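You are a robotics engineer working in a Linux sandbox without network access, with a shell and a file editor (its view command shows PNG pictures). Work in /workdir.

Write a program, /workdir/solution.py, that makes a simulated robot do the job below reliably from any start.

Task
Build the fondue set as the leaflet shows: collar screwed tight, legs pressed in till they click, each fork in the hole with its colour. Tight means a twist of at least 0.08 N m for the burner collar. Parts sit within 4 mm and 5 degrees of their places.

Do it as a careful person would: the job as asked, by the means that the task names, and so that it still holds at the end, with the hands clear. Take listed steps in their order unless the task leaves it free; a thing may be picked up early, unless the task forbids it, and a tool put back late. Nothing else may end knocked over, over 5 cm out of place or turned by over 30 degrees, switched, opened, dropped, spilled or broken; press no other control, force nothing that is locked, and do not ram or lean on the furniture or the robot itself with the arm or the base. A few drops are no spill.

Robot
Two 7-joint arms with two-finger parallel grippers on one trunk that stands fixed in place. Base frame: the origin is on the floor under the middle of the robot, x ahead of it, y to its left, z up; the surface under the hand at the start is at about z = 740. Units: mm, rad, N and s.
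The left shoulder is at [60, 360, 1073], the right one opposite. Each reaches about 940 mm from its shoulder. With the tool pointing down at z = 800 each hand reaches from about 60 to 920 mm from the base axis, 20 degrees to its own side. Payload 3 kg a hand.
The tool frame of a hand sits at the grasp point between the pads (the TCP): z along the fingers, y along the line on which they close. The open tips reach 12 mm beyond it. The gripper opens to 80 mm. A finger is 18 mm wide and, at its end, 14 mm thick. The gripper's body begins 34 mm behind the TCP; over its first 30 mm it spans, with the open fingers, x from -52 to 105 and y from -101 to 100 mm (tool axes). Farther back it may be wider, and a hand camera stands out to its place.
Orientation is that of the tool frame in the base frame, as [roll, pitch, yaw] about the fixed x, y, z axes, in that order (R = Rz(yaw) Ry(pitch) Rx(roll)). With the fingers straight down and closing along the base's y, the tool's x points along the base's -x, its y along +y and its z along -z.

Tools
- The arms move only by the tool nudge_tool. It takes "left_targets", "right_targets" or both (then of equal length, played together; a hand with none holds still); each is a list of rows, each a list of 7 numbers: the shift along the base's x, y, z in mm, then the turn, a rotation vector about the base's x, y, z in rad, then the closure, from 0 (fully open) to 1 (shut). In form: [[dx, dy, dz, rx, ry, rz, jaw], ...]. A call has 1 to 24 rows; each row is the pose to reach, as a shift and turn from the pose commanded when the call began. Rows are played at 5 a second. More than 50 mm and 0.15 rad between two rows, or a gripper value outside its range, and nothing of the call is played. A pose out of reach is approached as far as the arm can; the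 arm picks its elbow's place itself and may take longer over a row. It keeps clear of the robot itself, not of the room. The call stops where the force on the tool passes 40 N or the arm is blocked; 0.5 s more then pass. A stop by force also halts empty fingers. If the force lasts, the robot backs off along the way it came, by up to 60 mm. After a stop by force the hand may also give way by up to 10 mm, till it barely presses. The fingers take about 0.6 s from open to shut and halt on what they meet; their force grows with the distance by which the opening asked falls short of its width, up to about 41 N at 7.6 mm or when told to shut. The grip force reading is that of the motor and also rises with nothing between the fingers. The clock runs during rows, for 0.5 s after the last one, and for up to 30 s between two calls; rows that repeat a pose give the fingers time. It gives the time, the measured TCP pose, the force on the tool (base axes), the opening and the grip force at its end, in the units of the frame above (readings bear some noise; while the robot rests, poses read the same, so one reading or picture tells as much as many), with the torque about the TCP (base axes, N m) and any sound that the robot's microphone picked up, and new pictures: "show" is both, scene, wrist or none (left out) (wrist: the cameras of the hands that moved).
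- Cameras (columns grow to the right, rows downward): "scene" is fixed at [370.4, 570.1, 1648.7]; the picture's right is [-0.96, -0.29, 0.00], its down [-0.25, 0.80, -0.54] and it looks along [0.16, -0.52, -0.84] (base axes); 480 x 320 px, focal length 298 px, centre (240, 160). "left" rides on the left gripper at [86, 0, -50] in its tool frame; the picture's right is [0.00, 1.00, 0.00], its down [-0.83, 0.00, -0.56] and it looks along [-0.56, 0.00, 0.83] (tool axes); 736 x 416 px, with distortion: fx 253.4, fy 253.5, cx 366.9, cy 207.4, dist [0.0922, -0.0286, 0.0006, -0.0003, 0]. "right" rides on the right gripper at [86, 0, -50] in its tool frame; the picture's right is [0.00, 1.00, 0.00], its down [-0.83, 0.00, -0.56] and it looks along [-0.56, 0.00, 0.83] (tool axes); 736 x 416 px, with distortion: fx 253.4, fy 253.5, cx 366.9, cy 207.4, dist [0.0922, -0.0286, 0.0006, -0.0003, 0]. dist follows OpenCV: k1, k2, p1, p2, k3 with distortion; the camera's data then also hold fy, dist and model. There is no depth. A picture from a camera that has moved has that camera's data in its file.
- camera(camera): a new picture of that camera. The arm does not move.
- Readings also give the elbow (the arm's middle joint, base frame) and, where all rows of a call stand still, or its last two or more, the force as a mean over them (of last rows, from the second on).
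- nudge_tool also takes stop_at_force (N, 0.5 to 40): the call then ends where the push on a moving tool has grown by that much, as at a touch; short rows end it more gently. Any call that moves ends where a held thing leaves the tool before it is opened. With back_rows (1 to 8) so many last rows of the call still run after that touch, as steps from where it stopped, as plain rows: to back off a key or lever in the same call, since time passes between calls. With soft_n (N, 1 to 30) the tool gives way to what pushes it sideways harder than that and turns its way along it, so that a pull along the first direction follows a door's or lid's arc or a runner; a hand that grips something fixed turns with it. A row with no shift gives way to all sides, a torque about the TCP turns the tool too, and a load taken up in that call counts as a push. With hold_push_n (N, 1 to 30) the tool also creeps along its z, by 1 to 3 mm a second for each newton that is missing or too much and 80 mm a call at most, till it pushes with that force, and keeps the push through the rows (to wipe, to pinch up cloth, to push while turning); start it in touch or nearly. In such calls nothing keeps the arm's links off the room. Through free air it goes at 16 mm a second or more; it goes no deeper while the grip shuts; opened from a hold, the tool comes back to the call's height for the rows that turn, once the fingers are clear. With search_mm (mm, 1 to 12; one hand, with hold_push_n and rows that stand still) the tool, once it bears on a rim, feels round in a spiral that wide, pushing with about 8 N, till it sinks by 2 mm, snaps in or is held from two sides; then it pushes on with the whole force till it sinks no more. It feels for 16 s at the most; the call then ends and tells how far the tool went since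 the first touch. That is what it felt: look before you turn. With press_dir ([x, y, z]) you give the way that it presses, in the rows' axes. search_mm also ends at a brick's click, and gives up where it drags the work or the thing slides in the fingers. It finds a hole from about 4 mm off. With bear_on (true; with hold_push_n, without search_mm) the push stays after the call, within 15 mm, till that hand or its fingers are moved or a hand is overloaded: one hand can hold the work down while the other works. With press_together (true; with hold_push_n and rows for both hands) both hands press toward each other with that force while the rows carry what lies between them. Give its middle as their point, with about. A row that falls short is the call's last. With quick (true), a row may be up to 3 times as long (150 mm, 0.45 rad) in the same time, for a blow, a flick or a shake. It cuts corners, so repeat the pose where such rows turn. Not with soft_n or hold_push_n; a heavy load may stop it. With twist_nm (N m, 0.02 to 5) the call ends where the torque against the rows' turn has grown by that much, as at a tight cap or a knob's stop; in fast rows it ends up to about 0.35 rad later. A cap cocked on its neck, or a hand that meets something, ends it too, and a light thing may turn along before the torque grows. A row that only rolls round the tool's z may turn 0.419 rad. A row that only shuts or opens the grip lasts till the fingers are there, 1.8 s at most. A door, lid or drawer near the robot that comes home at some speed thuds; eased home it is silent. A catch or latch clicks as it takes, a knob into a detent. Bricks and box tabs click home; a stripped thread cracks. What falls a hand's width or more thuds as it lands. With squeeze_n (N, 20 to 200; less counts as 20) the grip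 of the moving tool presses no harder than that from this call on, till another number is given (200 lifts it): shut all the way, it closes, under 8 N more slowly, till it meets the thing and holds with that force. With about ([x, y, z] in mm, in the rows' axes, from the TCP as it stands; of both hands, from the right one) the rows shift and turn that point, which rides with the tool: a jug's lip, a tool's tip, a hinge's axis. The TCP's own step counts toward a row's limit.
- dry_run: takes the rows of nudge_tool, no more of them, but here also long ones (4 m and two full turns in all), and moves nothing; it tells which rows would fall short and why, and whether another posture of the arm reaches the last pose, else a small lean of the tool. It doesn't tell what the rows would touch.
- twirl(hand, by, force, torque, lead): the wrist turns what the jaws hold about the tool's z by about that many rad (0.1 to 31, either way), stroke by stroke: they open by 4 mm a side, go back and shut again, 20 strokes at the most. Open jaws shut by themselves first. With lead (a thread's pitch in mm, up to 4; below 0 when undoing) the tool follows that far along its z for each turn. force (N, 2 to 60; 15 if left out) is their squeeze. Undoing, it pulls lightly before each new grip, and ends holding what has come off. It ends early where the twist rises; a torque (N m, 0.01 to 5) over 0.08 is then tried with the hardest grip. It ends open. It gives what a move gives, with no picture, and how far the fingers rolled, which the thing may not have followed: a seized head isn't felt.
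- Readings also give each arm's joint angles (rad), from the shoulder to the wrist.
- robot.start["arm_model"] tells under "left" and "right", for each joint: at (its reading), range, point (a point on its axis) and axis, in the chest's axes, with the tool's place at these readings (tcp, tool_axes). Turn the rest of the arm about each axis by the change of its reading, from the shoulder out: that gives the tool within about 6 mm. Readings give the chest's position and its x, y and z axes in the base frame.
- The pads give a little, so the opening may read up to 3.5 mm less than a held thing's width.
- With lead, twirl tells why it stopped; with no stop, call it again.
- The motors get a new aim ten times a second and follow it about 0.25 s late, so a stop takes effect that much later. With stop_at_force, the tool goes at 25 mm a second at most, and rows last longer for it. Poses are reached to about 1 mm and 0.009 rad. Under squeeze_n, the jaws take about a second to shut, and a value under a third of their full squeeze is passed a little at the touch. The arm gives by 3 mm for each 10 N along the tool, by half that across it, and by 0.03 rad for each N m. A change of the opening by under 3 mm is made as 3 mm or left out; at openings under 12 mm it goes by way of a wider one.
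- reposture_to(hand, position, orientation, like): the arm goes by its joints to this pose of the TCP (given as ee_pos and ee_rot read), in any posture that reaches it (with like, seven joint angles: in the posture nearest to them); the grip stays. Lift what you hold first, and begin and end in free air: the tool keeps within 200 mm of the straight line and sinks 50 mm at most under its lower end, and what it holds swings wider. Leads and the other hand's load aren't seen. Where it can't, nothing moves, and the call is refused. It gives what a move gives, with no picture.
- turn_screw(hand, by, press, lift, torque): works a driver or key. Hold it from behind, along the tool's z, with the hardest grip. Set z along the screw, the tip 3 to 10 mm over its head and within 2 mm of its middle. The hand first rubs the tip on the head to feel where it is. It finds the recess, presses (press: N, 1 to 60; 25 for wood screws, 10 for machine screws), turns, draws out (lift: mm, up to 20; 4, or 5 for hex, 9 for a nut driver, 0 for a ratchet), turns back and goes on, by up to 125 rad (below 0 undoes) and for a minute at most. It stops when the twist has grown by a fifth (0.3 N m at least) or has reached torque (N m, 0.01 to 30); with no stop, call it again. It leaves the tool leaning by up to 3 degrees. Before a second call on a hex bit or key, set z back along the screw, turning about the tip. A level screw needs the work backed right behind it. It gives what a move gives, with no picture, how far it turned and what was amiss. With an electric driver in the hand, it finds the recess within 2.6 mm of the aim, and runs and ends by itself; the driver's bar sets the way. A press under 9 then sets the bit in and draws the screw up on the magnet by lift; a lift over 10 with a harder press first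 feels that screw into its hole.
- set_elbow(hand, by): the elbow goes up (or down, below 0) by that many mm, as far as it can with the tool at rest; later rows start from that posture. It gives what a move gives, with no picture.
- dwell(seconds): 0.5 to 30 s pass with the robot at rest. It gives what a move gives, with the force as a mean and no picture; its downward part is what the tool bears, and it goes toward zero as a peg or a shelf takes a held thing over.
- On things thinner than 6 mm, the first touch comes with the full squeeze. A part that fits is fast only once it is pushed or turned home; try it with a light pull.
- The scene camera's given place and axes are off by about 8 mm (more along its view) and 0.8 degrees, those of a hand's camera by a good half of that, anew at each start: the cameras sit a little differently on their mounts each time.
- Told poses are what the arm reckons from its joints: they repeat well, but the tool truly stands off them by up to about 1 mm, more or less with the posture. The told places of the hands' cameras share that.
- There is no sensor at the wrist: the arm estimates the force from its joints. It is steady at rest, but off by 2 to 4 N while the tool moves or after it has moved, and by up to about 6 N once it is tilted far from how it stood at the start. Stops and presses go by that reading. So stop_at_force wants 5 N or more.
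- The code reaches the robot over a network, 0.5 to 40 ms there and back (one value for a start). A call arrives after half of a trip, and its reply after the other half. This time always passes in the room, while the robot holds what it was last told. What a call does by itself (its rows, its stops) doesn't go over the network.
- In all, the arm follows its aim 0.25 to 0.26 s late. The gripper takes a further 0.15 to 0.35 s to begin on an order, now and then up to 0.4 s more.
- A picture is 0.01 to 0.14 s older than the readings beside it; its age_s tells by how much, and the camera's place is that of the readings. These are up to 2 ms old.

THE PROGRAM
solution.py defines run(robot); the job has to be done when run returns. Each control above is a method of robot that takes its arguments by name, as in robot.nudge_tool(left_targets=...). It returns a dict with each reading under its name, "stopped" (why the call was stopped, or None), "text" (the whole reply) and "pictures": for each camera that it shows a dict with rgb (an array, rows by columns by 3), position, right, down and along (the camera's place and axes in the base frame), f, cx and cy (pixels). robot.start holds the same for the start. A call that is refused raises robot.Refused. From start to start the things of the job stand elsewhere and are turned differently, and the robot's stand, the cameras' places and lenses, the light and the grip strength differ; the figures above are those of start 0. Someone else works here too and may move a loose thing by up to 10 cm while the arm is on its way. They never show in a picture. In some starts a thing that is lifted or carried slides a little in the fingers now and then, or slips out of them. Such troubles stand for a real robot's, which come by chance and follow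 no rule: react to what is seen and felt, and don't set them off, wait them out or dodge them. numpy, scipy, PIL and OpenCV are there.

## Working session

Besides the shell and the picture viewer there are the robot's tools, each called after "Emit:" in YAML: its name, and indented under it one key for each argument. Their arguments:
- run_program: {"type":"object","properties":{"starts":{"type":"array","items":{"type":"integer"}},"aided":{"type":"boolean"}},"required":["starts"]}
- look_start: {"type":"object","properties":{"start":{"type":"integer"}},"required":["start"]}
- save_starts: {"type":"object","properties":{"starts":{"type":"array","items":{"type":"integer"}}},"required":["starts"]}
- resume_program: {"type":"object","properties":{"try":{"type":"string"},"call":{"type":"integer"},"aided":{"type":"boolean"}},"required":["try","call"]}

Start 0 reads:
t: 0.0
left_ee_pos: [471.7, 206.8, 1086.8]
left_ee_rot: [-3.141, 0.0, 3.142]
left_ft_force: [0.0, 0.0, 0.0]
left_moment: [0.0, 0.0, 0.0]
left_opening: 79.9
left_gripper_force: 0.0
left_joint angles: [0.199, -0.342, 0.147, 2.391, 0.056, 1.091, 0.311]
left_elbow: [29.0, 353.9, 1398.1]
right_ee_pos: [489.8, -218.7, 998.2]
right_ee_rot: [-3.142, 0.0, -3.141]
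right_ft_force: [0.0, 0.0, 0.0]
right_moment: [0.0, 0.0, 0.0]
right_opening: 79.9
right_gripper_force: 0.1
right_joint angles: [0.204, -0.187, 0.113, 2.484, 0.028, 0.845, 0.297]
right_elbow: [79.0, -345.9, 1399.1]
chest position: [0.0, -0.2, 1073.1]
chest axes: [[1.0, -0.0002, 0.0], [0.0002, 1.0, 0.0], [0.0, 0.0, 1.0]]
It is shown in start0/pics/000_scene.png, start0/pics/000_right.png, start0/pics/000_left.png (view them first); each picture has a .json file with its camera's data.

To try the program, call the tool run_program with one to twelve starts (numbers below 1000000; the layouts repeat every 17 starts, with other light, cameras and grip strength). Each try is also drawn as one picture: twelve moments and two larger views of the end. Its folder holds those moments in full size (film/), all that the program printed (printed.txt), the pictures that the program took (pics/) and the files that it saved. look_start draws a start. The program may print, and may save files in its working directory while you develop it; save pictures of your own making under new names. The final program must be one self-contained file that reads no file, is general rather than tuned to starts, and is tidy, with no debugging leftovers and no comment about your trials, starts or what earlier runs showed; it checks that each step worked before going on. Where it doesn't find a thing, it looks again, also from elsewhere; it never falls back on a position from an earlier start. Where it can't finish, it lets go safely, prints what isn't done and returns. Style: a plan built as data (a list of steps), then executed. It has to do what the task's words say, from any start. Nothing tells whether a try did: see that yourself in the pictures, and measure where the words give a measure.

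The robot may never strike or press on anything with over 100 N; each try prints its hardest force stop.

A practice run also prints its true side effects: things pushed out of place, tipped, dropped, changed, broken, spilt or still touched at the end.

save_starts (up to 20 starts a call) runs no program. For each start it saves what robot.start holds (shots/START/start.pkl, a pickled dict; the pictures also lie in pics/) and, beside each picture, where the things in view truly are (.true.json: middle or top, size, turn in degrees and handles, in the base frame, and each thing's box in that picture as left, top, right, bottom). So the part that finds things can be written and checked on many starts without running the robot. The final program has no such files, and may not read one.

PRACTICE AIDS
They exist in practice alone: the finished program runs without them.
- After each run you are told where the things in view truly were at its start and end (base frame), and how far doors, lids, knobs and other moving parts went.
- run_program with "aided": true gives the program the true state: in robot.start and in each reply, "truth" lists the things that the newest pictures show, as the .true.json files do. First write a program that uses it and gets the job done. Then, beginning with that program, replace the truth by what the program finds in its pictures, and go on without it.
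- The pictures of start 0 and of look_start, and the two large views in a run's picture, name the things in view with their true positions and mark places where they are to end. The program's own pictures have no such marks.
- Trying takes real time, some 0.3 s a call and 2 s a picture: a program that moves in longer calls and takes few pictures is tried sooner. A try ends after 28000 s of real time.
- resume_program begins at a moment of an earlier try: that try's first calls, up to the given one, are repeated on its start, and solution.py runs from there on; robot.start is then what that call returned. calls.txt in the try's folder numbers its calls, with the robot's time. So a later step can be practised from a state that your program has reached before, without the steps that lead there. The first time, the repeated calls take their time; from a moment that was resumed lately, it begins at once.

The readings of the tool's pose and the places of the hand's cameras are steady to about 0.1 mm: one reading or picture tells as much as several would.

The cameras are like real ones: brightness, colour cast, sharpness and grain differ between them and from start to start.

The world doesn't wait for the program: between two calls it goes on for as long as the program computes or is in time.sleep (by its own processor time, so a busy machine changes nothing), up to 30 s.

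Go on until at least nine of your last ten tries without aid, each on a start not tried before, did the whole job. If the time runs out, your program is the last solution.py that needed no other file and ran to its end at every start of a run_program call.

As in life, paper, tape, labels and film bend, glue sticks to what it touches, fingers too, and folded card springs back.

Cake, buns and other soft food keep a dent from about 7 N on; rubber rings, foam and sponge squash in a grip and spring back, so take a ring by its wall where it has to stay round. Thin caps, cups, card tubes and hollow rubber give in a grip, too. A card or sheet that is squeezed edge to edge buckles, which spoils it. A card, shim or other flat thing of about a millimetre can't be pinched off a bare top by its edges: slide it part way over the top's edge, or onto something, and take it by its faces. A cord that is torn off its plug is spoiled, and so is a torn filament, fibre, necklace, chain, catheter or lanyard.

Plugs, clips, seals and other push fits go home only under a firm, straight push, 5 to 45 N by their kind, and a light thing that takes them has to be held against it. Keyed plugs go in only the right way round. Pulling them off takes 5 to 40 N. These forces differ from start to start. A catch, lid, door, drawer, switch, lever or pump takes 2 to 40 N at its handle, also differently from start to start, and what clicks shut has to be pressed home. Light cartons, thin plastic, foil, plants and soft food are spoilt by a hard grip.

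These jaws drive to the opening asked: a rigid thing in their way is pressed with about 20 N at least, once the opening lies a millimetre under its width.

```bash
cd /workdir; ls -laR . | head -50; for f in start0/pics/*.json; do echo $f; cat $f; echo; done; nproc; free -g; python3 -V
```

```text
.:
total 16
drwxr-xr-x  4 agent agent 4096 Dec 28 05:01 .
drwxr-xr-x 22 root  root  4096 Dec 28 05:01 ..
drwxr-xr-x  2 agent agent 4096 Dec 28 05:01 pics
drwxr-xr-x  3 agent agent 4096 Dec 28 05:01 start0

./pics:
total 8
drwxr-xr-x 2 agent agent 4096 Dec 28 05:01 .
drwxr-xr-x 4 agent agent 4096 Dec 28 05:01 ..

./start0:
total 12
drwxr-xr-x 3 agent agent 4096 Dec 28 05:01 .
drwxr-xr-x 4 agent agent 4096 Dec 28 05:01 ..
drwxr-xr-x 2 agent agent 4096 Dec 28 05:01 pics

./start0/pics:
total 1036
drwxr-xr-x 2 agent agent   4096 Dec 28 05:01 .
drwxr-xr-x 3 agent agent   4096 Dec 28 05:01 ..
-rw-r--r-- 1 agent agent    273 Jan  1  1970 000_left.json
-rw-r--r-- 1 agent agent 413046 Jan  1  1970 000_left.png
-rw-r--r-- 1 agent agent    272 Jan  1  1970 000_right.json
-rw-r--r-- 1 agent agent 357218 Jan  1  1970 000_right.png
-rw-r--r-- 1 agent agent    197 Jan  1  1970 000_scene.json
-rw-r--r-- 1 agent agent 263705 Jan  1  1970 000_scene.png
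start0/pics/000_left.json
{"position": [385.5, 206.7, 1138.0], "right": [0.0007, 1.0, -0.0016], "down": [0.8274, 0.0004, 0.5616], "along": [0.5616, -0.0017, -0.8274], "f": 253.4, "cx": 366.9, "cy": 207.4, "fy": 253.5, "dist": [0.0922, -0.0286, 0.0006, -0.0003, 0], "model": "radial", "age_s": 0.043}
start0/pics/000_right.json
{"position": [403.3, -219.1, 1047.6], "right": [0.0002, 1.0, -0.0025], "down": [0.827, 0.0013, 0.5622], "along": [0.5622, -0.0022, -0.827], "f": 253.4, "cx": 366.9, "cy": 207.4, "fy": 253.5, "dist": [0.0922, -0.0286, 0.0006, -0.0003, 0], "model": "radial", "age_s": 0.035}
start0/pics/000_scene.json
{"position": [370.4, 570.1, 1648.7], "right": [-0.9557, -0.2943, 0.0], "down": [-0.2477, 0.8044, -0.5401], "along": [0.1589, -0.5162, -0.8416], "f": 298.3, "cx": 240.0, "cy": 160.0, "age_s": 0.018}
2
               total        used        free      shared  buff/cache   available
Mem:               3           0           3           0           0           3
Swap:              0           0           0
Python 3.13.15
```

View /workdir/start0/pics/000_scene.png

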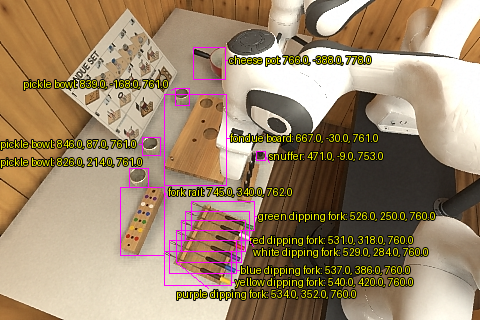

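View /workdir/start0/pics/000_right.png

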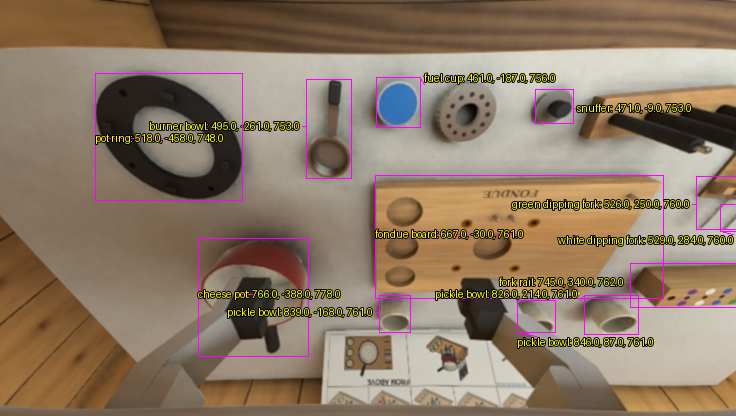

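View /workdir/start0/pics/000_left.png

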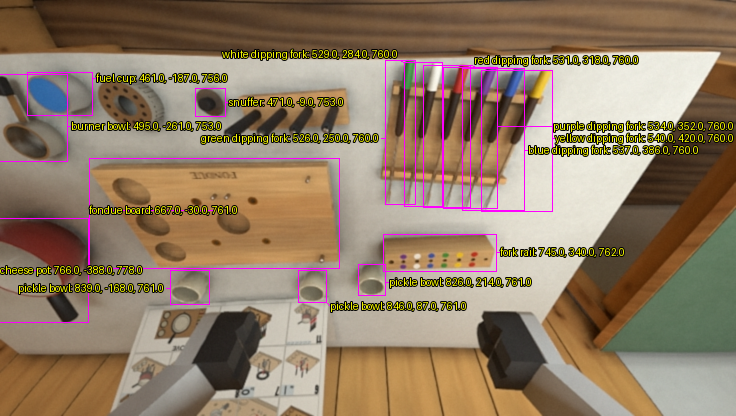

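Emit:
save_starts:
  starts: [0,1,2,3,4,5,6,7,8,9,10,11,12,13,14,15,16]

```text
shots/0: start.pkl, pics/000_scene.true.json, pics/000_right.true.json, pics/000_left.true.json
shots/1: start.pkl, pics/000_scene.true.json, pics/000_right.true.json, pics/000_left.true.json
shots/2: start.pkl, pics/000_scene.true.json, pics/000_right.true.json, pics/000_left.true.json
shots/3: start.pkl, pics/000_scene.true.json, pics/000_right.true.json, pics/000_left.true.json
shots/4: start.pkl, pics/000_scene.true.json, pics/000_right.true.json, pics/000_left.true.json
shots/5: start.pkl, pics/000_scene.true.json, pics/000_right.true.json, pics/000_left.true.json
shots/6: start.pkl, pics/000_scene.true.json, pics/000_right.true.json, pics/000_left.true.json
shots/7: start.pkl, pics/000_scene.true.json, pics/000_right.true.json, pics/000_left.true.json
shots/8: start.pkl, pics/000_scene.true.json, pics/000_right.true.json, pics/000_left.true.json
shots/9: start.pkl, pics/000_scene.true.json, pics/000_right.true.json, pics/000_left.true.json
shots/10: start.pkl, pics/000_scene.true.json, pics/000_right.true.json, pics/000_left.true.json
shots/11: start.pkl, pics/000_scene.true.json, pics/000_right.true.json, pics/000_left.true.json
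shots/12: start.pkl, pics/000_scene.true.json, pics/000_right.true.json, pics/000_left.true.json
shots/13: start.pkl, pics/000_scene.true.json, pics/000_right.true.json, pics/000_left.true.json
shots/14: start.pkl, pics/000_scene.true.json, pics/000_right.true.json, pics/000_left.true.json
shots/15: start.pkl, pics/000_scene.true.json, pics/000_right.true.json, pics/000_left.true.json
shots/16: start.pkl, pics/000_scene.true.json, pics/000_right.true.json, pics/000_left.true.json
```

Emit:
look_start:
  start: 1

```text
t: 0.0
left_ee_pos: [488.4, 275.2, 1056.8]
left_ee_rot: [-3.142, 0.0, -3.142]
left_ft_force: [0.0, 0.0, 0.0]
left_moment: [0.0, 0.0, 0.0]
left_opening: 80.0
left_gripper_force: 0.1
left_joint angles: [0.073, -0.319, 0.117, 2.45, 0.044, 1.009, 0.161]
left_elbow: [38.1, 351.8, 1399.0]
right_ee_pos: [594.4, -141.6, 1059.3]
right_ee_rot: [-3.141, 0.0, -3.141]
right_ft_force: [0.0, 0.0, 0.0]
right_moment: [0.0, 0.0, 0.0]
right_opening: 80.0
right_gripper_force: 0.0
right_joint angles: [0.3, 0.099, 0.091, 1.977, -0.01, 1.066, 0.394]
right_elbow: [166.1, -319.9, 1379.2]
chest position: [0.1, -0.3, 1073.1]
chest axes: [[1.0, -0.0002, 0.0], [0.0002, 1.0, 0.0], [0.0, 0.0, 1.0]]
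pictures: runs/002_start1/pics/000_scene.png, runs/002_start1/pics/000_right.png, runs/002_start1/pics/000_left.png
```

```bash
cd /workdir; ls -R shots/0 runs; cat shots/0/pics/000_scene.true.json; echo; cat shots/0/pics/000_right.true.json; echo; cat shots/0/pics/000_left.true.json; python3 -c "
import pickle
d=pickle.load(open('shots/0/start.pkl','rb'))
for k,v in d.items():
    if k=='pictures':
        for c,p in v.items(): print(c,{a:(b if a!='rgb' else b.shape) for a,b in p.items()})
    else: print(k,v)
"
```

```text
runs:
002_start1

runs/002_start1:
pics

runs/002_start1/pics:
000_left.json
000_left.png
000_right.json
000_right.png
000_scene.json
000_scene.png

shots/0:
pics
start.pkl

shots/0/pics:
000_left.json
000_left.png
000_left.true.json
000_right.json
000_right.png
000_right.true.json
000_scene.json
000_scene.png
000_scene.true.json
{"time_s": 0.0, "things": [{"name": "fondue board", "centre": [667.0, -30.0, 761.0], "size": [350.0, 210.0, 42.0], "yaw": -89.0, "tilt": 0, "foot_top_z": [740.0, 782.0], "box": [164, 94, 226, 185]}, {"name": "burner bowl", "centre": [495.0, -261.0, 753.0], "size": [53.0, 112.0, 27.0], "yaw": -99.0, "tilt": 0, "foot_top_z": [740.0, 767.0]}, {"name": "fuel cup", "centre": [461.0, -187.0, 756.0], "size": [44.0, 44.0, 33.0], "yaw": -175.0, "tilt": 0, "foot_top_z": [740.0, 773.0]}, {"name": "snuffer", "centre": [471.0, -9.0, 753.0], "size": [35.0, 35.0, 26.0], "yaw": -75.0, "tilt": 0, "foot_top_z": [740.0, 766.0], "box": [256, 151, 265, 160]}, {"name": "pot ring", "centre": [518.0, -458.0, 748.0], "size": [152.0, 152.0, 17.0], "yaw": -22.0, "tilt": 0, "foot_top_z": [740.0, 757.0]}, {"name": "cheese pot", "centre": [766.0, -388.0, 778.0], "size": [144.0, 223.0, 76.0], "yaw": 90.0, "tilt": 0, "foot_top_z": [740.0, 816.0], "box":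 [193, 47, 225, 79]}, {"name": "fork rail", "centre": [745.0, 340.0, 762.0], "size": [44.0, 200.0, 45.0], "yaw": -177.0, "tilt": 0, "foot_top_z": [740.0, 785.0], "box": [120, 187, 164, 255]}, {"name": "red dipping fork", "centre": [531.0, 318.0, 760.0], "size": [13.0, 13.0, 215.0], "yaw": -95.0, "tilt": 90, "foot_top_z": [752.0, 768.0], "box": [181, 220, 245, 251]}, {"name": "yellow dipping fork", "centre": [540.0, 420.0, 760.0], "size": [13.0, 13.0, 215.0], "yaw": -95.0, "tilt": 90, "foot_top_z": [752.0, 768.0], "box": [164, 251, 231, 285]}, {"name": "green dipping fork", "centre": [526.0, 250.0, 760.0], "size": [13.0, 13.0, 215.0], "yaw": -95.0, "tilt": 90, "foot_top_z": [752.0, 768.0], "box": [191, 201, 254, 230]}, {"name": "blue dipping fork", "centre": [537.0, 386.0, 760.0], "size": [13.0, 13.0, 215.0], "yaw": -95.0, "tilt": 90, "foot_top_z": [752.0, 768.0], "box": [169, 240, 236, 273]}, {"name": "white dipping fork", "centre": [529.0, 284.0, 760.0], "size": [13.0, 13.0, 215.0], "yaw": -95.0, "tilt": 90, "foot_top_z": [752.0, 768.0], "box": [185, 211, 249, 240]}, {"name": "purple dipping fork", "centre": [534.0, 352.0, 760.0], "size": [13.0, 13.0, 215.0], "yaw": -95.0, "tilt": 90, "foot_top_z": [752.0, 768.0], "box": [176, 230, 241, 262]}, {"name": "pickle bowl", "centre": [826.0, 214.0, 761.0], "size": [56.0, 53.0, 42.0], "yaw": -136.0, "tilt": 0, "foot_top_z": [740.0, 782.0], "box": [129, 168, 148, 187]}, {"name": "pickle bowl", "centre": [846.0, 87.0, 761.0], "size": [56.0, 53.0, 42.0], "yaw": 131.0, "tilt": 0, "foot_top_z": [740.0, 782.0], "box": [142, 137, 160, 155]}, {"name": "pickle bowl", "centre": [839.0, -168.0, 761.0], "size": [56.0, 53.0, 42.0], "yaw": -43.0, "tilt": 0, "foot_top_z": [740.0, 782.0], "box": [175, 88, 189, 105]}]}
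{"time_s": 0.0, "things": [{"name": "fondue board", "centre": [667.0, -30.0, 761.0], "size": [350.0, 210.0, 42.0], "yaw": -89.0, "tilt": 0, "foot_top_z": [740.0, 782.0], "box": [375, 175, 663, 298]}, {"name": "burner bowl", "centre": [495.0, -261.0, 753.0], "size": [53.0, 112.0, 27.0], "yaw": -99.0, "tilt": 0, "foot_top_z": [740.0, 767.0], "box": [306, 79, 351, 178]}, {"name": "fuel cup", "centre": [461.0, -187.0, 756.0], "size": [44.0, 44.0, 33.0], "yaw": -175.0, "tilt": 0, "foot_top_z": [740.0, 773.0], "box": [376, 77, 420, 127]}, {"name": "snuffer", "centre": [471.0, -9.0, 753.0], "size": [35.0, 35.0, 26.0], "yaw": -75.0, "tilt": 0, "foot_top_z": [740.0, 766.0], "box": [535, 89, 573, 123]}, {"name": "pot ring", "centre": [518.0, -458.0, 748.0], "size": [152.0, 152.0, 17.0], "yaw": -22.0, "tilt": 0, "foot_top_z": [740.0, 757.0], "box": [95, 73, 242, 200]}, {"name": "cheese pot", "centre": [766.0, -388.0, 778.0], "size": [144.0, 223.0, 76.0], "yaw": 90.0, "tilt": 0, "foot_top_z": [740.0, 816.0], "box": [198, 238, 308, 356]}, {"name": "fork rail", "centre": [745.0, 340.0, 762.0], "size": [44.0, 200.0, 45.0], "yaw": -177.0, "tilt": 0, "foot_top_z": [740.0, 785.0], "box": [630, 263, 746, 307]}, {"name": "red dipping fork", "centre": [531.0, 318.0, 760.0], "size": [13.0, 13.0, 215.0], "yaw": -95.0, "tilt": 90, "foot_top_z": [752.0, 768.0]}, {"name": "yellow dipping fork", "centre": [540.0, 420.0, 760.0], "size": [13.0, 13.0, 215.0], "yaw": -95.0, "tilt": 90, "foot_top_z": [752.0, 768.0]}, {"name": "green dipping fork", "centre": [526.0, 250.0, 760.0], "size": [13.0, 13.0, 215.0], "yaw": -95.0, "tilt": 90, "foot_top_z": [752.0, 768.0], "box": [696, 176, 746, 229]}, {"name": "blue dipping fork", "centre": [537.0, 386.0, 760.0], "size": [13.0, 13.0, 215.0], "yaw": -95.0, "tilt":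 90, "foot_top_z": [752.0, 768.0]}, {"name": "white dipping fork", "centre": [529.0, 284.0, 760.0], "size": [13.0, 13.0, 215.0], "yaw": -95.0, "tilt": 90, "foot_top_z": [752.0, 768.0], "box": [720, 204, 746, 231]}, {"name": "purple dipping fork", "centre": [534.0, 352.0, 760.0], "size": [13.0, 13.0, 215.0], "yaw": -95.0, "tilt": 90, "foot_top_z": [752.0, 768.0]}, {"name": "pickle bowl", "centre": [826.0, 214.0, 761.0], "size": [56.0, 53.0, 42.0], "yaw": -136.0, "tilt": 0, "foot_top_z": [740.0, 782.0], "box": [584, 295, 638, 334]}, {"name": "pickle bowl", "centre": [846.0, 87.0, 761.0], "size": [56.0, 53.0, 42.0], "yaw": 131.0, "tilt": 0, "foot_top_z": [740.0, 782.0], "box": [517, 300, 555, 332]}, {"name": "pickle bowl", "centre": [839.0, -168.0, 761.0], "size": [56.0, 53.0, 42.0], "yaw": -43.0, "tilt": 0, "foot_top_z": [740.0, 782.0], "box": [379, 295, 410, 332]}]}
{"time_s": 0.0, "things": [{"name": "fondue board", "centre": [667.0, -30.0, 761.0], "size": [350.0, 210.0, 42.0], "yaw": -89.0, "tilt": 0, "foot_top_z": [740.0, 782.0], "box": [89, 158, 339, 268]}, {"name": "burner bowl", "centre": [495.0, -261.0, 753.0], "size": [53.0, 112.0, 27.0], "yaw": -99.0, "tilt": 0, "foot_top_z": [740.0, 767.0], "box": [-13, 74, 67, 161]}, {"name": "fuel cup", "centre": [461.0, -187.0, 756.0], "size": [44.0, 44.0, 33.0], "yaw": -175.0, "tilt": 0, "foot_top_z": [740.0, 773.0], "box": [27, 72, 92, 115]}, {"name": "snuffer", "centre": [471.0, -9.0, 753.0], "size": [35.0, 35.0, 26.0], "yaw": -75.0, "tilt": 0, "foot_top_z": [740.0, 766.0], "box": [195, 88, 225, 116]}, {"name": "pot ring", "centre": [518.0, -458.0, 748.0], "size": [152.0, 152.0, 17.0], "yaw": -22.0, "tilt": 0, "foot_top_z": [740.0, 757.0]}, {"name": "cheese pot", "centre": [766.0, -388.0, 778.0], "size": [144.0, 223.0, 76.0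], "yaw": 90.0, "tilt": 0, "foot_top_z": [740.0, 816.0], "box": [-13, 218, 88, 322]}, {"name": "fork rail", "centre": [745.0, 340.0, 762.0], "size": [44.0, 200.0, 45.0], "yaw": -177.0, "tilt": 0, "foot_top_z": [740.0, 785.0], "box": [383, 234, 496, 271]}, {"name": "red dipping fork", "centre": [531.0, 318.0, 760.0], "size": [13.0, 13.0, 215.0], "yaw": -95.0, "tilt": 90, "foot_top_z": [752.0, 768.0], "box": [423, 65, 470, 207]}, {"name": "yellow dipping fork", "centre": [540.0, 420.0, 760.0], "size": [13.0, 13.0, 215.0], "yaw": -95.0, "tilt": 90, "foot_top_z": [752.0, 768.0], "box": [481, 70, 552, 211]}, {"name": "green dipping fork", "centre": [526.0, 250.0, 760.0], "size": [13.0, 13.0, 215.0], "yaw": -95.0, "tilt": 90, "foot_top_z": [752.0, 768.0], "box": [385, 60, 415, 204]}, {"name": "blue dipping fork", "centre": [537.0, 386.0, 760.0], "size": [13.0, 13.0, 215.0], "yaw": -95.0, "tilt": 90, "foot_top_z": [752.0, 768.0], "box": [462, 68, 524, 210]}, {"name": "white dipping fork", "centre": [529.0, 284.0, 760.0], "size": [13.0, 13.0, 215.0], "yaw": -95.0, "tilt": 90, "foot_top_z": [752.0, 768.0], "box": [404, 62, 442, 206]}, {"name": "purple dipping fork", "centre": [534.0, 352.0, 760.0], "size": [13.0, 13.0, 215.0], "yaw": -95.0, "tilt": 90, "foot_top_z": [752.0, 768.0], "box": [443, 67, 497, 208]}, {"name": "pickle bowl", "centre": [826.0, 214.0, 761.0], "size": [56.0, 53.0, 42.0], "yaw": -136.0, "tilt": 0, "foot_top_z": [740.0, 782.0], "box": [358, 264, 385, 295]}, {"name": "pickle bowl", "centre": [846.0, 87.0, 761.0], "size": [56.0, 53.0, 42.0], "yaw": 131.0, "tilt": 0, "foot_top_z": [740.0, 782.0], "box": [298, 270, 326, 302]}, {"name": "pickle bowl", "centre": [839.0, -168.0, 761.0], "size": [56.0, 53.0, 42.0], "yaw": -43.0, "tilt": 0, "foot_top_z": [740.0, 782.0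], "box": [170, 270, 209, 304]}]}stopped None
text t: 0.0
left_ee_pos: [471.7, 206.8, 1086.8]
left_ee_rot: [-3.141, 0.0, 3.142]
left_ft_force: [0.0, 0.0, 0.0]
left_moment: [0.0, 0.0, 0.0]
left_opening: 79.9
left_gripper_force: 0.0
left_joint angles: [0.199, -0.342, 0.147, 2.391, 0.056, 1.091, 0.311]
left_elbow: [29.0, 353.9, 1398.1]
right_ee_pos: [489.8, -218.7, 998.2]
right_ee_rot: [-3.142, 0.0, -3.141]
right_ft_force: [0.0, 0.0, 0.0]
right_moment: [0.0, 0.0, 0.0]
right_opening: 79.9
right_gripper_force: 0.1
right_joint angles: [0.204, -0.187, 0.113, 2.484, 0.028, 0.845, 0.297]
right_elbow: [79.0, -345.9, 1399.1]
chest position: [0.0, -0.2, 1073.1]
chest axes: [[1.0, -0.0002, 0.0], [0.0002, 1.0, 0.0], [0.0, 0.0, 1.0]]
t 0.0
left_ee_pos [471.7, 206.8, 1086.8]
left_ee_rot [-3.141, 0.0, 3.142]
left_ft_force [0.0, 0.0, 0.0]
left_moment [0.0, 0.0, 0.0]
left_opening 79.9
left_gripper_force 0.0
left_joint angles [0.199, -0.342, 0.147, 2.391, 0.056, 1.091, 0.311]
left_elbow [29.0, 353.9, 1398.1]
right_ee_pos [489.8, -218.7, 998.2]
right_ee_rot [-3.142, 0.0, -3.141]
right_ft_force [0.0, 0.0, 0.0]
right_moment [0.0, 0.0, 0.0]
right_opening 79.9
right_gripper_force 0.1
right_joint angles [0.204, -0.187, 0.113, 2.484, 0.028, 0.845, 0.297]
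right_elbow [79.0, -345.9, 1399.1]
chest position [0.0, -0.2, 1073.1]
chest axes [[1.0, -0.0002, 0.0], [0.0002, 1.0, 0.0], [0.0, 0.0, 1.0]]
scene {'position': array([ 370.4,  570.1, 1648.7]), 'right': array([-0.9557, -0.2943,  0.    ]), 'down': array([-0.2477,  0.8044, -0.5401]), 'along': array([ 0.1589, -0.5162, -0.8416]), 'f': 298.3, 'cx': 240.0, 'cy': 160.0, 'age_s': 0.018, 'rgb': (320, 480, 3)}
right {'position': array([ 403.3, -219.1, 1047.6]), 'right': array([ 2.0e-04,  1.0e+00, -2.5e-03]), 'down': array([0.827 , 0.0013, 0.5622]), 'along': array([ 0.5622, -0.0022, -0.827 ]), 'f': 253.4, 'cx': 366.9, 'cy': 207.4, 'fy': 253.5, 'dist': array([ 0.0922, -0.0286,  0.0006, -0.0003,  0.    ]), 'model': 'radial', 'age_s': 0.035, 'rgb': (416, 736, 3)}
left {'position': array([ 385.5,  206.7, 1138. ]), 'right': array([ 7.0e-04,  1.0e+00, -1.6e-03]), 'down': array([8.274e-01, 4.000e-04, 5.616e-01]), 'along': array([ 0.5616, -0.0017, -0.8274]), 'f': 253.4, 'cx': 366.9, 'cy': 207.4, 'fy': 253.5, 'dist': array([ 0.0922, -0.0286,  0.0006, -0.0003,  0.    ]), 'model': 'radial', 'age_s': 0.043, 'rgb': (416, 736, 3)}
arm_model {'left': {'at': [0.19827, -0.34243, 0.14696, 2.3911, 0.0555, 1.09101, 0.31119], 'range': [[-2.86234, 2.86234], [-1.72788, 1.72788], [-2.86234, 2.86234], [0.10472, 3.03687], [-2.86234, 2.86234], [-0.57596, 3.12414], [-3.64774, 2.07694]], 'point': [[60.0, 360.0, 0.0], [60.0, 360.0, 0.0], [-44.0, 380.9, 297.7], [29.0, 353.9, 325.1], [388.0, 233.7, 220.5], [388.0, 233.7, 220.5], [471.6, 206.8, 113.5]], 'axis': [[0.0, 0.0, -1.0], [0.1969, 0.9804, 0.0], [0.3292, -0.0661, -0.9419], [0.3301, 0.9427, 0.0492], [-0.8441, 0.2714, 0.4624], [0.3061, 0.952, 0.0], [0.0008, -0.0003, 1.0]], 'slides': [False, False, False, False, False, False, False], 'tcp': [471.6, 206.8, 13.5],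 'tool_axes': [[-1.0, 0.0, 0.0008], [0.0, 1.0, 0.0003], [-0.0008, 0.0003, -1.0]]}, 'right': {'at': [0.20455, -0.18658, 0.11327, 2.48343, 0.0274, 0.84422, 0.29688], 'range': [[-2.86234, 2.86234], [-1.72788, 1.72788], [-2.86234, 2.86234], [0.10472, 3.03687], [-2.86234, 2.86234], [-0.57596, 3.12414], [-3.64774, 2.07694]], 'point': [[60.0, -360.0, 0.0], [60.0, -360.0, 0.0], [2.6, -371.9, 310.5], [79.6, -346.4, 325.7], [405.6, -244.1, 132.1], [405.6, -244.1, 132.1], [489.7, -218.4, 25.1]], 'axis': [[0.0, 0.0, 1.0], [-0.2031, 0.9792, 0.0], [-0.1817, -0.0377, 0.9826], [-0.3105, 0.9503, -0.021], [0.7144, 0.2188, -0.6646], [-0.2933, 0.956, -0.0005], [-0.0002, -0.0006, -1.0]], 'slides': [False, False, False, False, False, False, False], 'tcp': [489.7, -218.5, -74.9], 'tool_axes': [[-1.0, -0.0007, 0.0002], [-0.0007, 1.0, -0.0006], [-0.0002, -0.0006, -1.0]]}}
```

View /workdir/runs/002_start1/pics/000_scene.png

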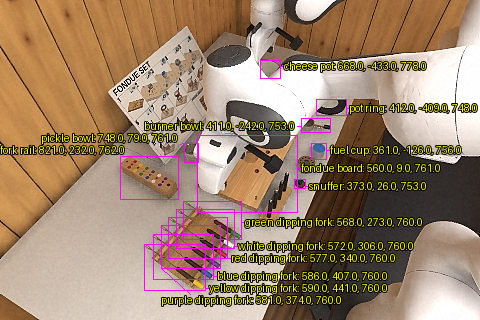

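```bash
cd /workdir; mkdir -p tmp; cat > tmp/mont.py <<'E'
import sys, numpy as np
from PIL import Image
def mont(files, cols, out, scale=1):
    ims=[Image.open(f).convert('RGB') for f in files]
    w,h=ims[0].size; w=int(w*scale);h=int(h*scale)
    rows=(len(ims)+cols-1)//cols
    M=Image.new('RGB',(w*cols,h*rows))
    for i,im in enumerate(ims): M.paste(im.resize((w,h),Image.LANCZOS),((i%cols)*w,(i//cols)*h))
    M.save(out)
if __name__=='__main__':
    mont(sys.argv[4:],int(sys.argv[2]),sys.argv[1],float(sys.argv[3]))
E
python3 tmp/mont.py tmp/a.png 4 1 $(for i in 0 1 2 3 4 5 6 7 8 9 10 11 12 13 14 15; do echo shots/$i/pics/000_scene.png; done)
python3 - <<'E'
import json
for s in range(17):
    T={}
    for c in ['scene','left','right']:
        for t in json.load(open(f'shots/{s}/pics/000_{c}.true.json'))['things']:
            T[(t['name'],tuple(t['centre']))]=t
    print('---',s)
    print('; '.join(f"{t['name'].replace('dipping fork','')} {int(t['centre'][0])},{int(t['centre'][1])},{int(t['foot_top_z'][0])} y{t['yaw']:.0f}" for t in T.values()))
E
```

```text
--- 0
fondue board 667,-30,740 y-89; burner bowl 495,-261,740 y-99; fuel cup 461,-187,740 y-175; snuffer 471,-9,740 y-75; pot ring 518,-458,740 y-22; cheese pot 766,-388,740 y90; fork rail 745,340,740 y-177; red  531,318,752 y-95; yellow  540,420,752 y-95; green  526,250,752 y-95; blue  537,386,752 y-95; white  529,284,752 y-95; purple  534,352,752 y-95; pickle bowl 826,214,740 y-136; pickle bowl 846,87,740 y131; pickle bowl 839,-168,740 y-43
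--- 1
fondue board 560,9,740 y-90; burner bowl 411,-242,740 y-80; fuel cup 361,-126,740 y-82; snuffer 373,26,740 y-90; pot ring 412,-409,740 y-53; cheese pot 668,-433,740 y-36; fork rail 821,232,740 y84; red  577,340,752 y-98; yellow  590,441,752 y-98; green  568,273,752 y-98; blue  586,407,752 y-98; white  572,306,752 y-98; purple  581,374,752 y-98; pickle bowl 748,79,740 y-125; pickle bowl 705,-245,740 y-5; pickle bowl 738,-23,740 y-87
--- 2
fondue board 661,8,740 y-90; burner bowl 548,-281,740 y-157; fuel cup 499,-167,740 y-59; snuffer 495,20,740 y-3; pot ring 593,-466,740 y-11; cheese pot 836,-392,740 y-13; fork rail 929,359,740 y62; red  640,364,752 y-106; yellow  669,462,752 y-106; green  621,298,752 y-106; blue  659,429,752 y-106; white  631,331,752 y-106; purple  650,396,752 y-106; pickle bowl 834,131,740 y-152; pickle bowl 833,21,740 y-35; pickle bowl 842,-182,740 y-7
--- 3
fondue board 663,-200,740 y-90; burner bowl 531,-456,740 y-78; fuel cup 487,-364,740 y-55; snuffer 748,-416,740 y-142; pot ring 541,-660,740 y57; cheese pot 793,-640,740 y86; fork rail 873,186,740 y-47; red  643,142,752 y-86; yellow  635,244,752 y-86; green  649,75,752 y-86; blue  637,210,752 y-86; white  646,109,752 y-86; purple  640,176,752 y-86; pickle bowl 802,38,740 y82; pickle bowl 827,-101,740 y13; pickle bowl 862,-233,740 y179
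--- 4
fondue board 656,-109,740 y-90; burner bowl 507,-364,740 y-79; fuel cup 481,-256,740 y-70; snuffer 484,-105,740 y-103; pot ring 530,-523,740 y-100; cheese pot 751,-486,740 y-154; fork rail 848,82,740 y177; red  564,272,752 y-66; yellow  521,365,752 y-66; green  592,211,752 y-66; blue  535,334,752 y-66; white  578,242,752 y-66; purple  550,303,752 y-66; pickle bowl 829,242,740 y94; pickle bowl 831,-124,740 y-128; pickle bowl 826,-241,740 y39
--- 5
fondue board 651,9,740 y-92; burner bowl 648,-239,740 y-107; fuel cup 462,-169,740 y-83; snuffer 433,100,740 y148; pot ring 593,-445,740 y-108; cheese pot 865,-365,740 y-110; fork rail 835,236,740 y91; red  612,358,752 y-87; yellow  607,460,752 y-87; green  616,290,752 y-87; blue  609,426,752 y-87; white  614,324,752 y-87; purple  610,392,752 y-87; pickle bowl 827,364,740 y103; pickle bowl 830,120,740 y107; pickle bowl 838,-44,740 y-147
--- 6
fondue board 663,-64,740 y-87; burner bowl 574,-306,740 y-76; fuel cup 469,-331,740 y-115; snuffer 472,-62,740 y93; pot ring 500,-497,740 y41; cheese pot 810,-462,740 y-148; fork rail 855,255,740 y-78; red  598,222,752 y-86; yellow  591,324,752 y-86; green  603,154,752 y-86; blue  594,290,752 y-86; white  601,188,752 y-86; purple  596,256,752 y-86; pickle bowl 858,-6,740 y-55; pickle bowl 842,123,740 y-64; pickle bowl 831,-246,740 y-75
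--- 7
fondue board 667,7,740 y-92; burner bowl 539,-302,740 y12; fuel cup 516,-198,740 y-176; snuffer 498,71,740 y-73; pot ring 564,-471,740 y165; cheese pot 830,-344,740 y-63; fork rail 818,351,740 y-177; red  643,386,752 y-91; yellow  645,488,752 y-91; green  642,318,752 y-91; blue  645,454,752 y-91; white  643,352,752 y-91; purple  644,420,752 y-91; pickle bowl 834,142,740 y124; pickle bowl 838,11,740 y19; pickle bowl 846,-157,740 y36
--- 8
fondue board 663,-150,740 y-90; burner bowl 497,-416,740 y-95; fuel cup 605,-376,740 y-128; snuffer 486,-107,740 y-163; pot ring 526,-627,740 y63; cheese pot 805,-536,740 y-29; fork rail 852,158,740 y-37; red  537,208,752 y-86; yellow  529,309,752 y-86; green  541,140,752 y-86; blue  532,275,752 y-86; white  539,174,752 y-86; purple  534,242,752 y-86; pickle bowl 863,-60,740 y-2; pickle bowl 829,-149,740 y-85; pickle bowl 834,-295,740 y-149
--- 9
fondue board 544,10,740 y-90; burner bowl 407,-261,740 y-85; fuel cup 371,-86,740 y135; snuffer 339,105,740 y112; pot ring 436,-418,740 y-10; cheese pot 613,-317,740 y-2; fork rail 665,364,740 y10; red  472,335,752 y-84; yellow  460,436,752 y-84; green  480,267,752 y-84; blue  464,402,752 y-84; white  476,301,752 y-84; purple  468,369,752 y-84; pickle bowl 740,-8,740 y6; pickle bowl 740,-103,740 y3; pickle bowl 759,185,740 y43
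--- 10
fondue board 557,45,740 y-88; burner bowl 476,-220,740 y-101; fuel cup 398,-139,740 y89; snuffer 373,39,740 y-90; pot ring 426,-382,740 y-7; cheese pot 652,-411,740 y87; fork rail 775,393,740 y-168; red  551,378,752 y-95; yellow  558,480,752 y-95; green  546,310,752 y-95; blue  556,446,752 y-95; white  548,344,752 y-95; purple  553,412,752 y-95; pickle bowl 741,179,740 y165; pickle bowl 594,-241,740 y85; pickle bowl 749,-90,740 y-106
--- 11
fondue board 660,-94,740 y-90; burner bowl 511,-352,740 y50; fuel cup 501,-247,740 y131; snuffer 482,-69,740 y40; pot ring 510,-512,740 y-96; cheese pot 728,-382,740 y91; fork rail 824,198,740 y95; red  578,252,752 y-83; yellow  565,354,752 y-83; green  587,185,752 y-83; blue  569,320,752 y-83; white  582,219,752 y-83; purple  574,286,752 y-83; pickle bowl 825,52,740 y-114; pickle bowl 842,-82,740 y-133; pickle bowl 822,-185,740 y-69
--- 12
fondue board 622,-16,740 y-91; burner bowl 496,-311,740 y-112; snuffer 419,-2,740 y81; pot ring 507,-483,740 y-90; cheese pot 724,-485,740 y-145; fork rail 826,330,740 y-90; red  530,322,752 y-107; yellow  560,419,752 y-107; green  510,257,752 y-107; blue  550,387,752 y-107; white  520,289,752 y-107; purple  540,354,752 y-107; pickle bowl 811,2,740 y12; pickle bowl 723,231,740 y126; pickle bowl 785,-246,740 y92; burner collar 439,-99,740 y178
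--- 13
fondue board 671,-86,740 y-87; burner bowl 554,-329,740 y86; fuel cup 496,-458,740 y-108; snuffer 458,-283,740 y27; pot ring 658,-540,740 y-166; cheese pot 890,-494,740 y9; fork rail 875,285,740 y131; red  538,267,752 y-85; yellow  528,369,752 y-85; green  545,200,752 y-85; blue  532,335,752 y-85; white  541,233,752 y-85; purple  535,301,752 y-85; pickle bowl 880,56,740 y176; pickle bowl 852,-49,740 y-17; pickle bowl 856,-164,740 y43
--- 14
fondue board 632,-62,740 y-92; burner bowl 439,-342,740 y34; fuel cup 447,-226,740 y147; snuffer 450,-45,740 y64; pot ring 471,-517,740 y164; cheese pot 667,-441,740 y-172; fork rail 533,486,740 y103; red  553,287,752 y-107; yellow  581,385,752 y-107; green  534,221,752 y-107; blue  572,352,752 y-107; white  543,254,752 y-107; purple  562,319,752 y-107; pickle bowl 797,81,740 y16; pickle bowl 780,230,740 y127; pickle bowl 810,-58,740 y-155
--- 15
fondue board 661,-134,740 y-89; burner bowl 606,-390,740 y-65; fuel cup 455,-383,740 y-31; snuffer 502,-138,740 y-112; pot ring 625,-583,740 y89; cheese pot 852,-504,740 y-73; fork rail 816,255,740 y115; red  546,225,752 y-89; yellow  543,327,752 y-89; green  548,157,752 y-89; blue  544,293,752 y-89; white  547,191,752 y-89; purple  545,259,752 y-89; pickle bowl 844,62,740 y-157; pickle bowl 826,-109,740 y-88; pickle bowl 850,-190,740 y75
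--- 16
fondue board 641,-102,740 y-90; burner bowl 517,-335,740 y-92; fuel cup 660,-485,740 y76; snuffer 490,-220,740 y19; pot ring 508,-474,740 y86; cheese pot 905,-448,740 y61; fork rail 831,306,740 y-164; red  586,254,752 y-97; yellow  599,355,752 y-97; green  578,186,752 y-97; blue  595,321,752 y-97; white  582,220,752 y-97; purple  591,287,752 y-97; pickle bowl 817,-48,740 y-65; pickle bowl 832,116,740 y-69; pickle bowl 844,-262,740 y-51
```

View /workdir/tmp/a.png

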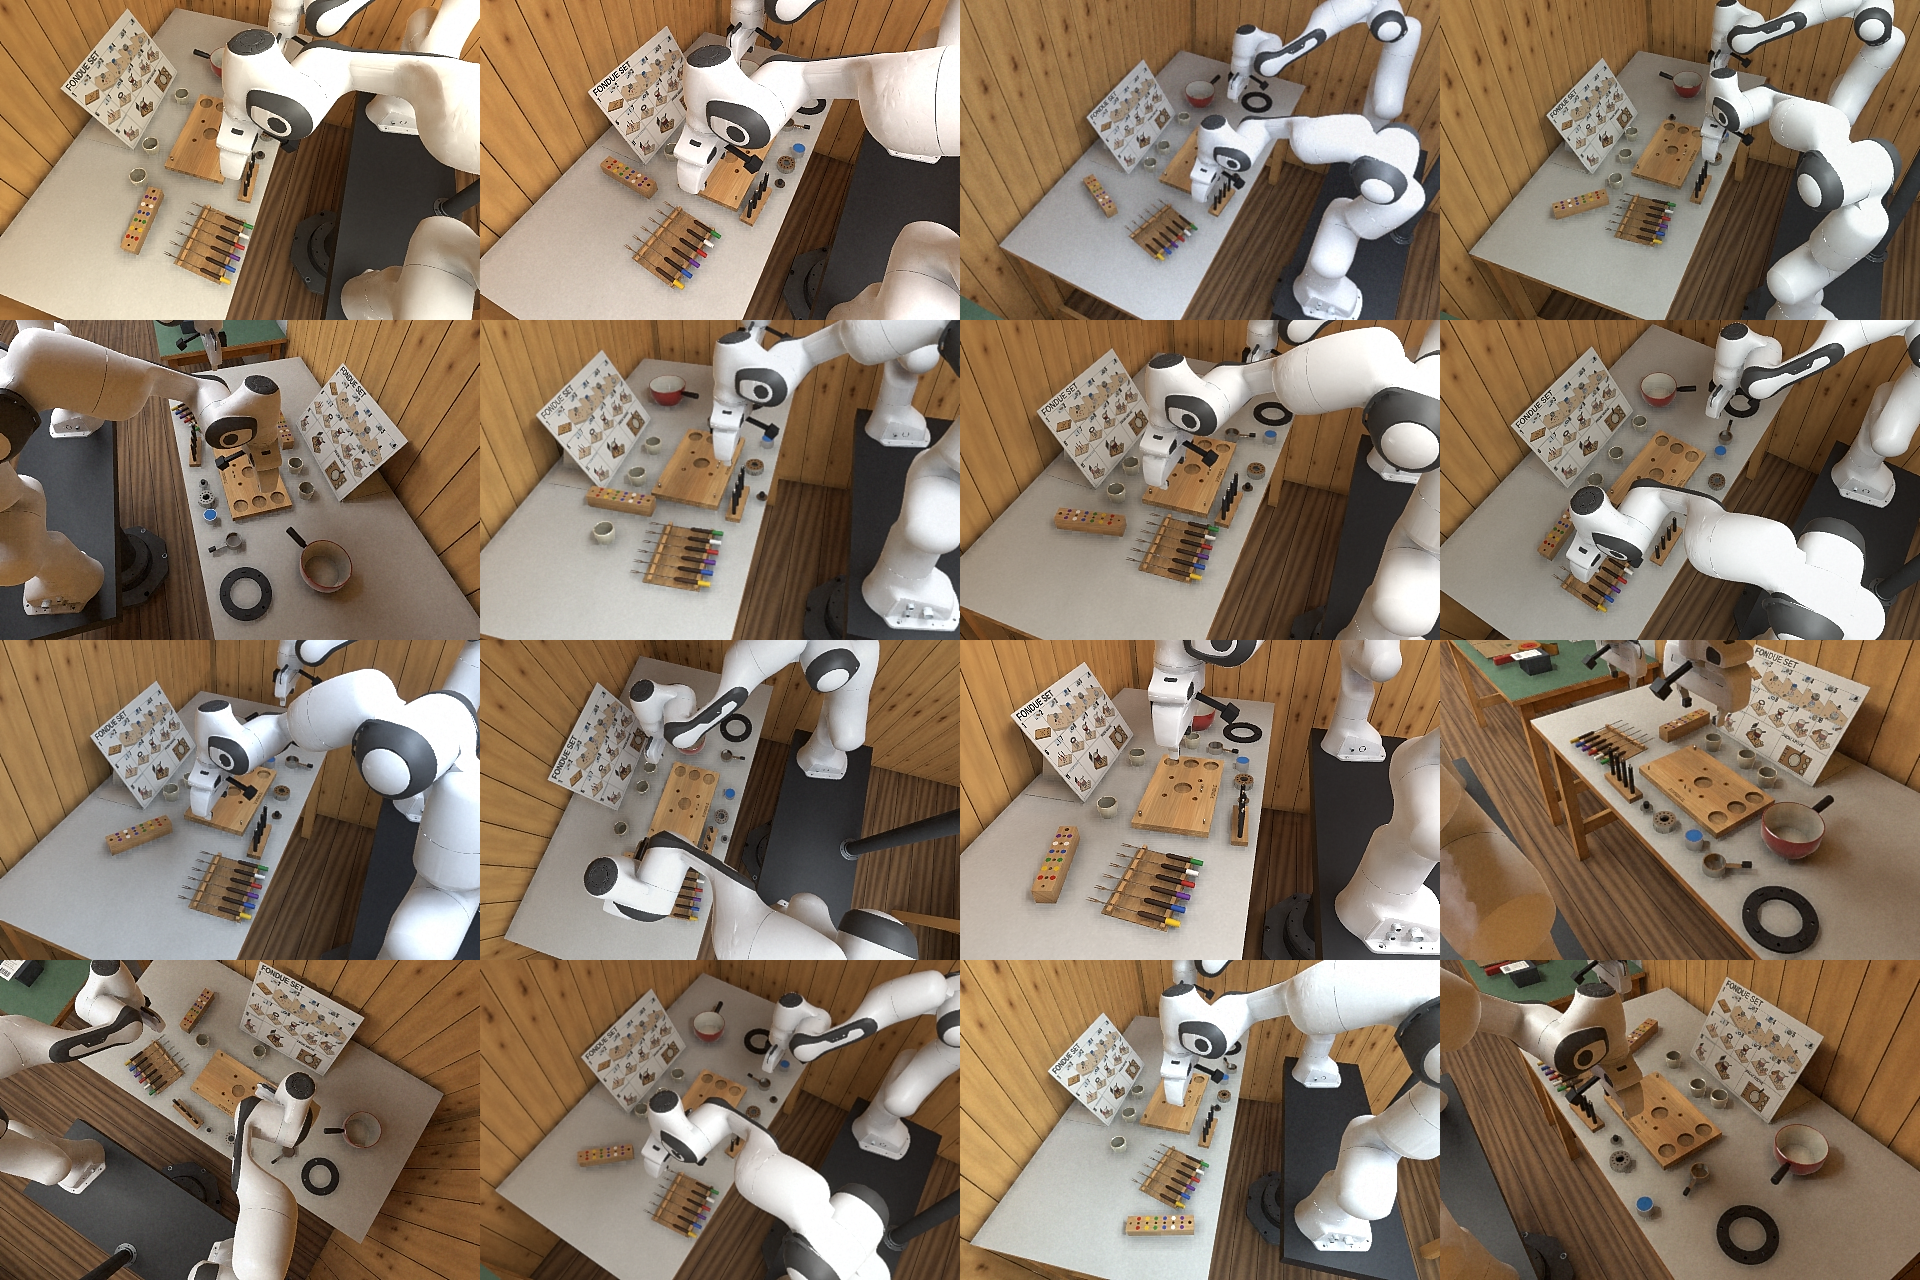

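```bash
cd /workdir; mkdir -p dev; cat > dev/base0.py <<'E'
import numpy as np, cv2, json, pickle, os
from scipy.spatial.transform import Rotation as Rot

def rpy(r): return Rot.from_euler('xyz', r).as_matrix()
def rv(v): return Rot.from_rotvec(v).as_matrix()
def Rz(a): return rv([0,0,a])
def Ry(a): return rv([0,a,0])
def Rx(a): return rv([a,0,0])
DOWN=np.diag([-1.,1,-1])
CAM=np.array([86.,0,-50]); ALONG=np.array([-0.5616,0,0.8274])
class Bot:
    def __init__(s,robot):
        s.r=robot; s.last=robot.start; s.jaw={'left':0.,'right':0.}
        s.cmd={h:s.pose(h) for h in ('left','right')}
    def pose(s,h): return np.array(s.last[h+'_ee_pos'],float), rpy(s.last[h+'_ee_rot'])
    def rows(s,h,p,R,jaw,step=45,turn=0.14):
        p0,R0=s.cmd[h]
        d=np.array(p,float)-p0; w=Rot.from_matrix(R@R0.T).as_rotvec()
        n=max(1,int(np.ceil(max(np.linalg.norm(d)/step,np.linalg.norm(w)/turn))))
        return [[*(d*k/n),*(w*k/n),jaw] for k in range(1,n+1)]
    def move(s,h,p=None,R=None,jaw=None,step=45,turn=0.14,**kw):
        if p is None: p=s.cmd[h][0]
        if R is None: R=s.cmd[h][1]
        if jaw is not None: s.jaw[h]=jaw
        while True:
            rows=s.rows(h,p,R,s.jaw[h],step,turn); part=[[float(x) for x in r] for r in rows[:24]]
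            r=s.r.nudge_tool(**{h+'_targets':part},**kw); s.last={**s.last,**r}
            s.cmd[h]=(s.cmd[h][0]+part[-1][:3], rv(part[-1][3:6])@s.cmd[h][1])
            if r['stopped'] or np.linalg.norm(s.pose(h)[0]-s.cmd[h][0])>3:
                print('STOP',r['stopped'],r['text']); s.cmd[h]=s.pose(h); return r
            if len(rows)<=24: return r
    def snap(s,h,name=None):
        r=s.r.camera(camera=h); P=r['pictures'][h]
        if name: pickle.dump((P,r.get('truth'),s.pose(h) if h!='scene' else None),open(name+'.pkl','wb'))
        return P
    def campose(s,h,c,R,**kw):
        return s.move(h,np.array(c,float)-R@CAM,R,**kw)
E
cat > dev/e1.py <<'E'
def run(robot):
    b=Bot(robot)
    print(robot.start.get('truth'))
    r=b.move('left',[470,380,1090]); print(r['text']); print({k:v for k,v in r.items() if k not in('text','pictures')})
    b.snap('scene','sc')
    R=Ry(-0.35)@DOWN
    b.campose('right',[650,-60,1100],R); b.snap('right','l0')
    b.campose('right',[750,-60,1050],R); b.snap('right','l1')
    r=robot.camera(camera='right'); print(r['text'], r.keys())
E
cat dev/base0.py dev/e1.py > solution.py
```

```text
(no output)
```

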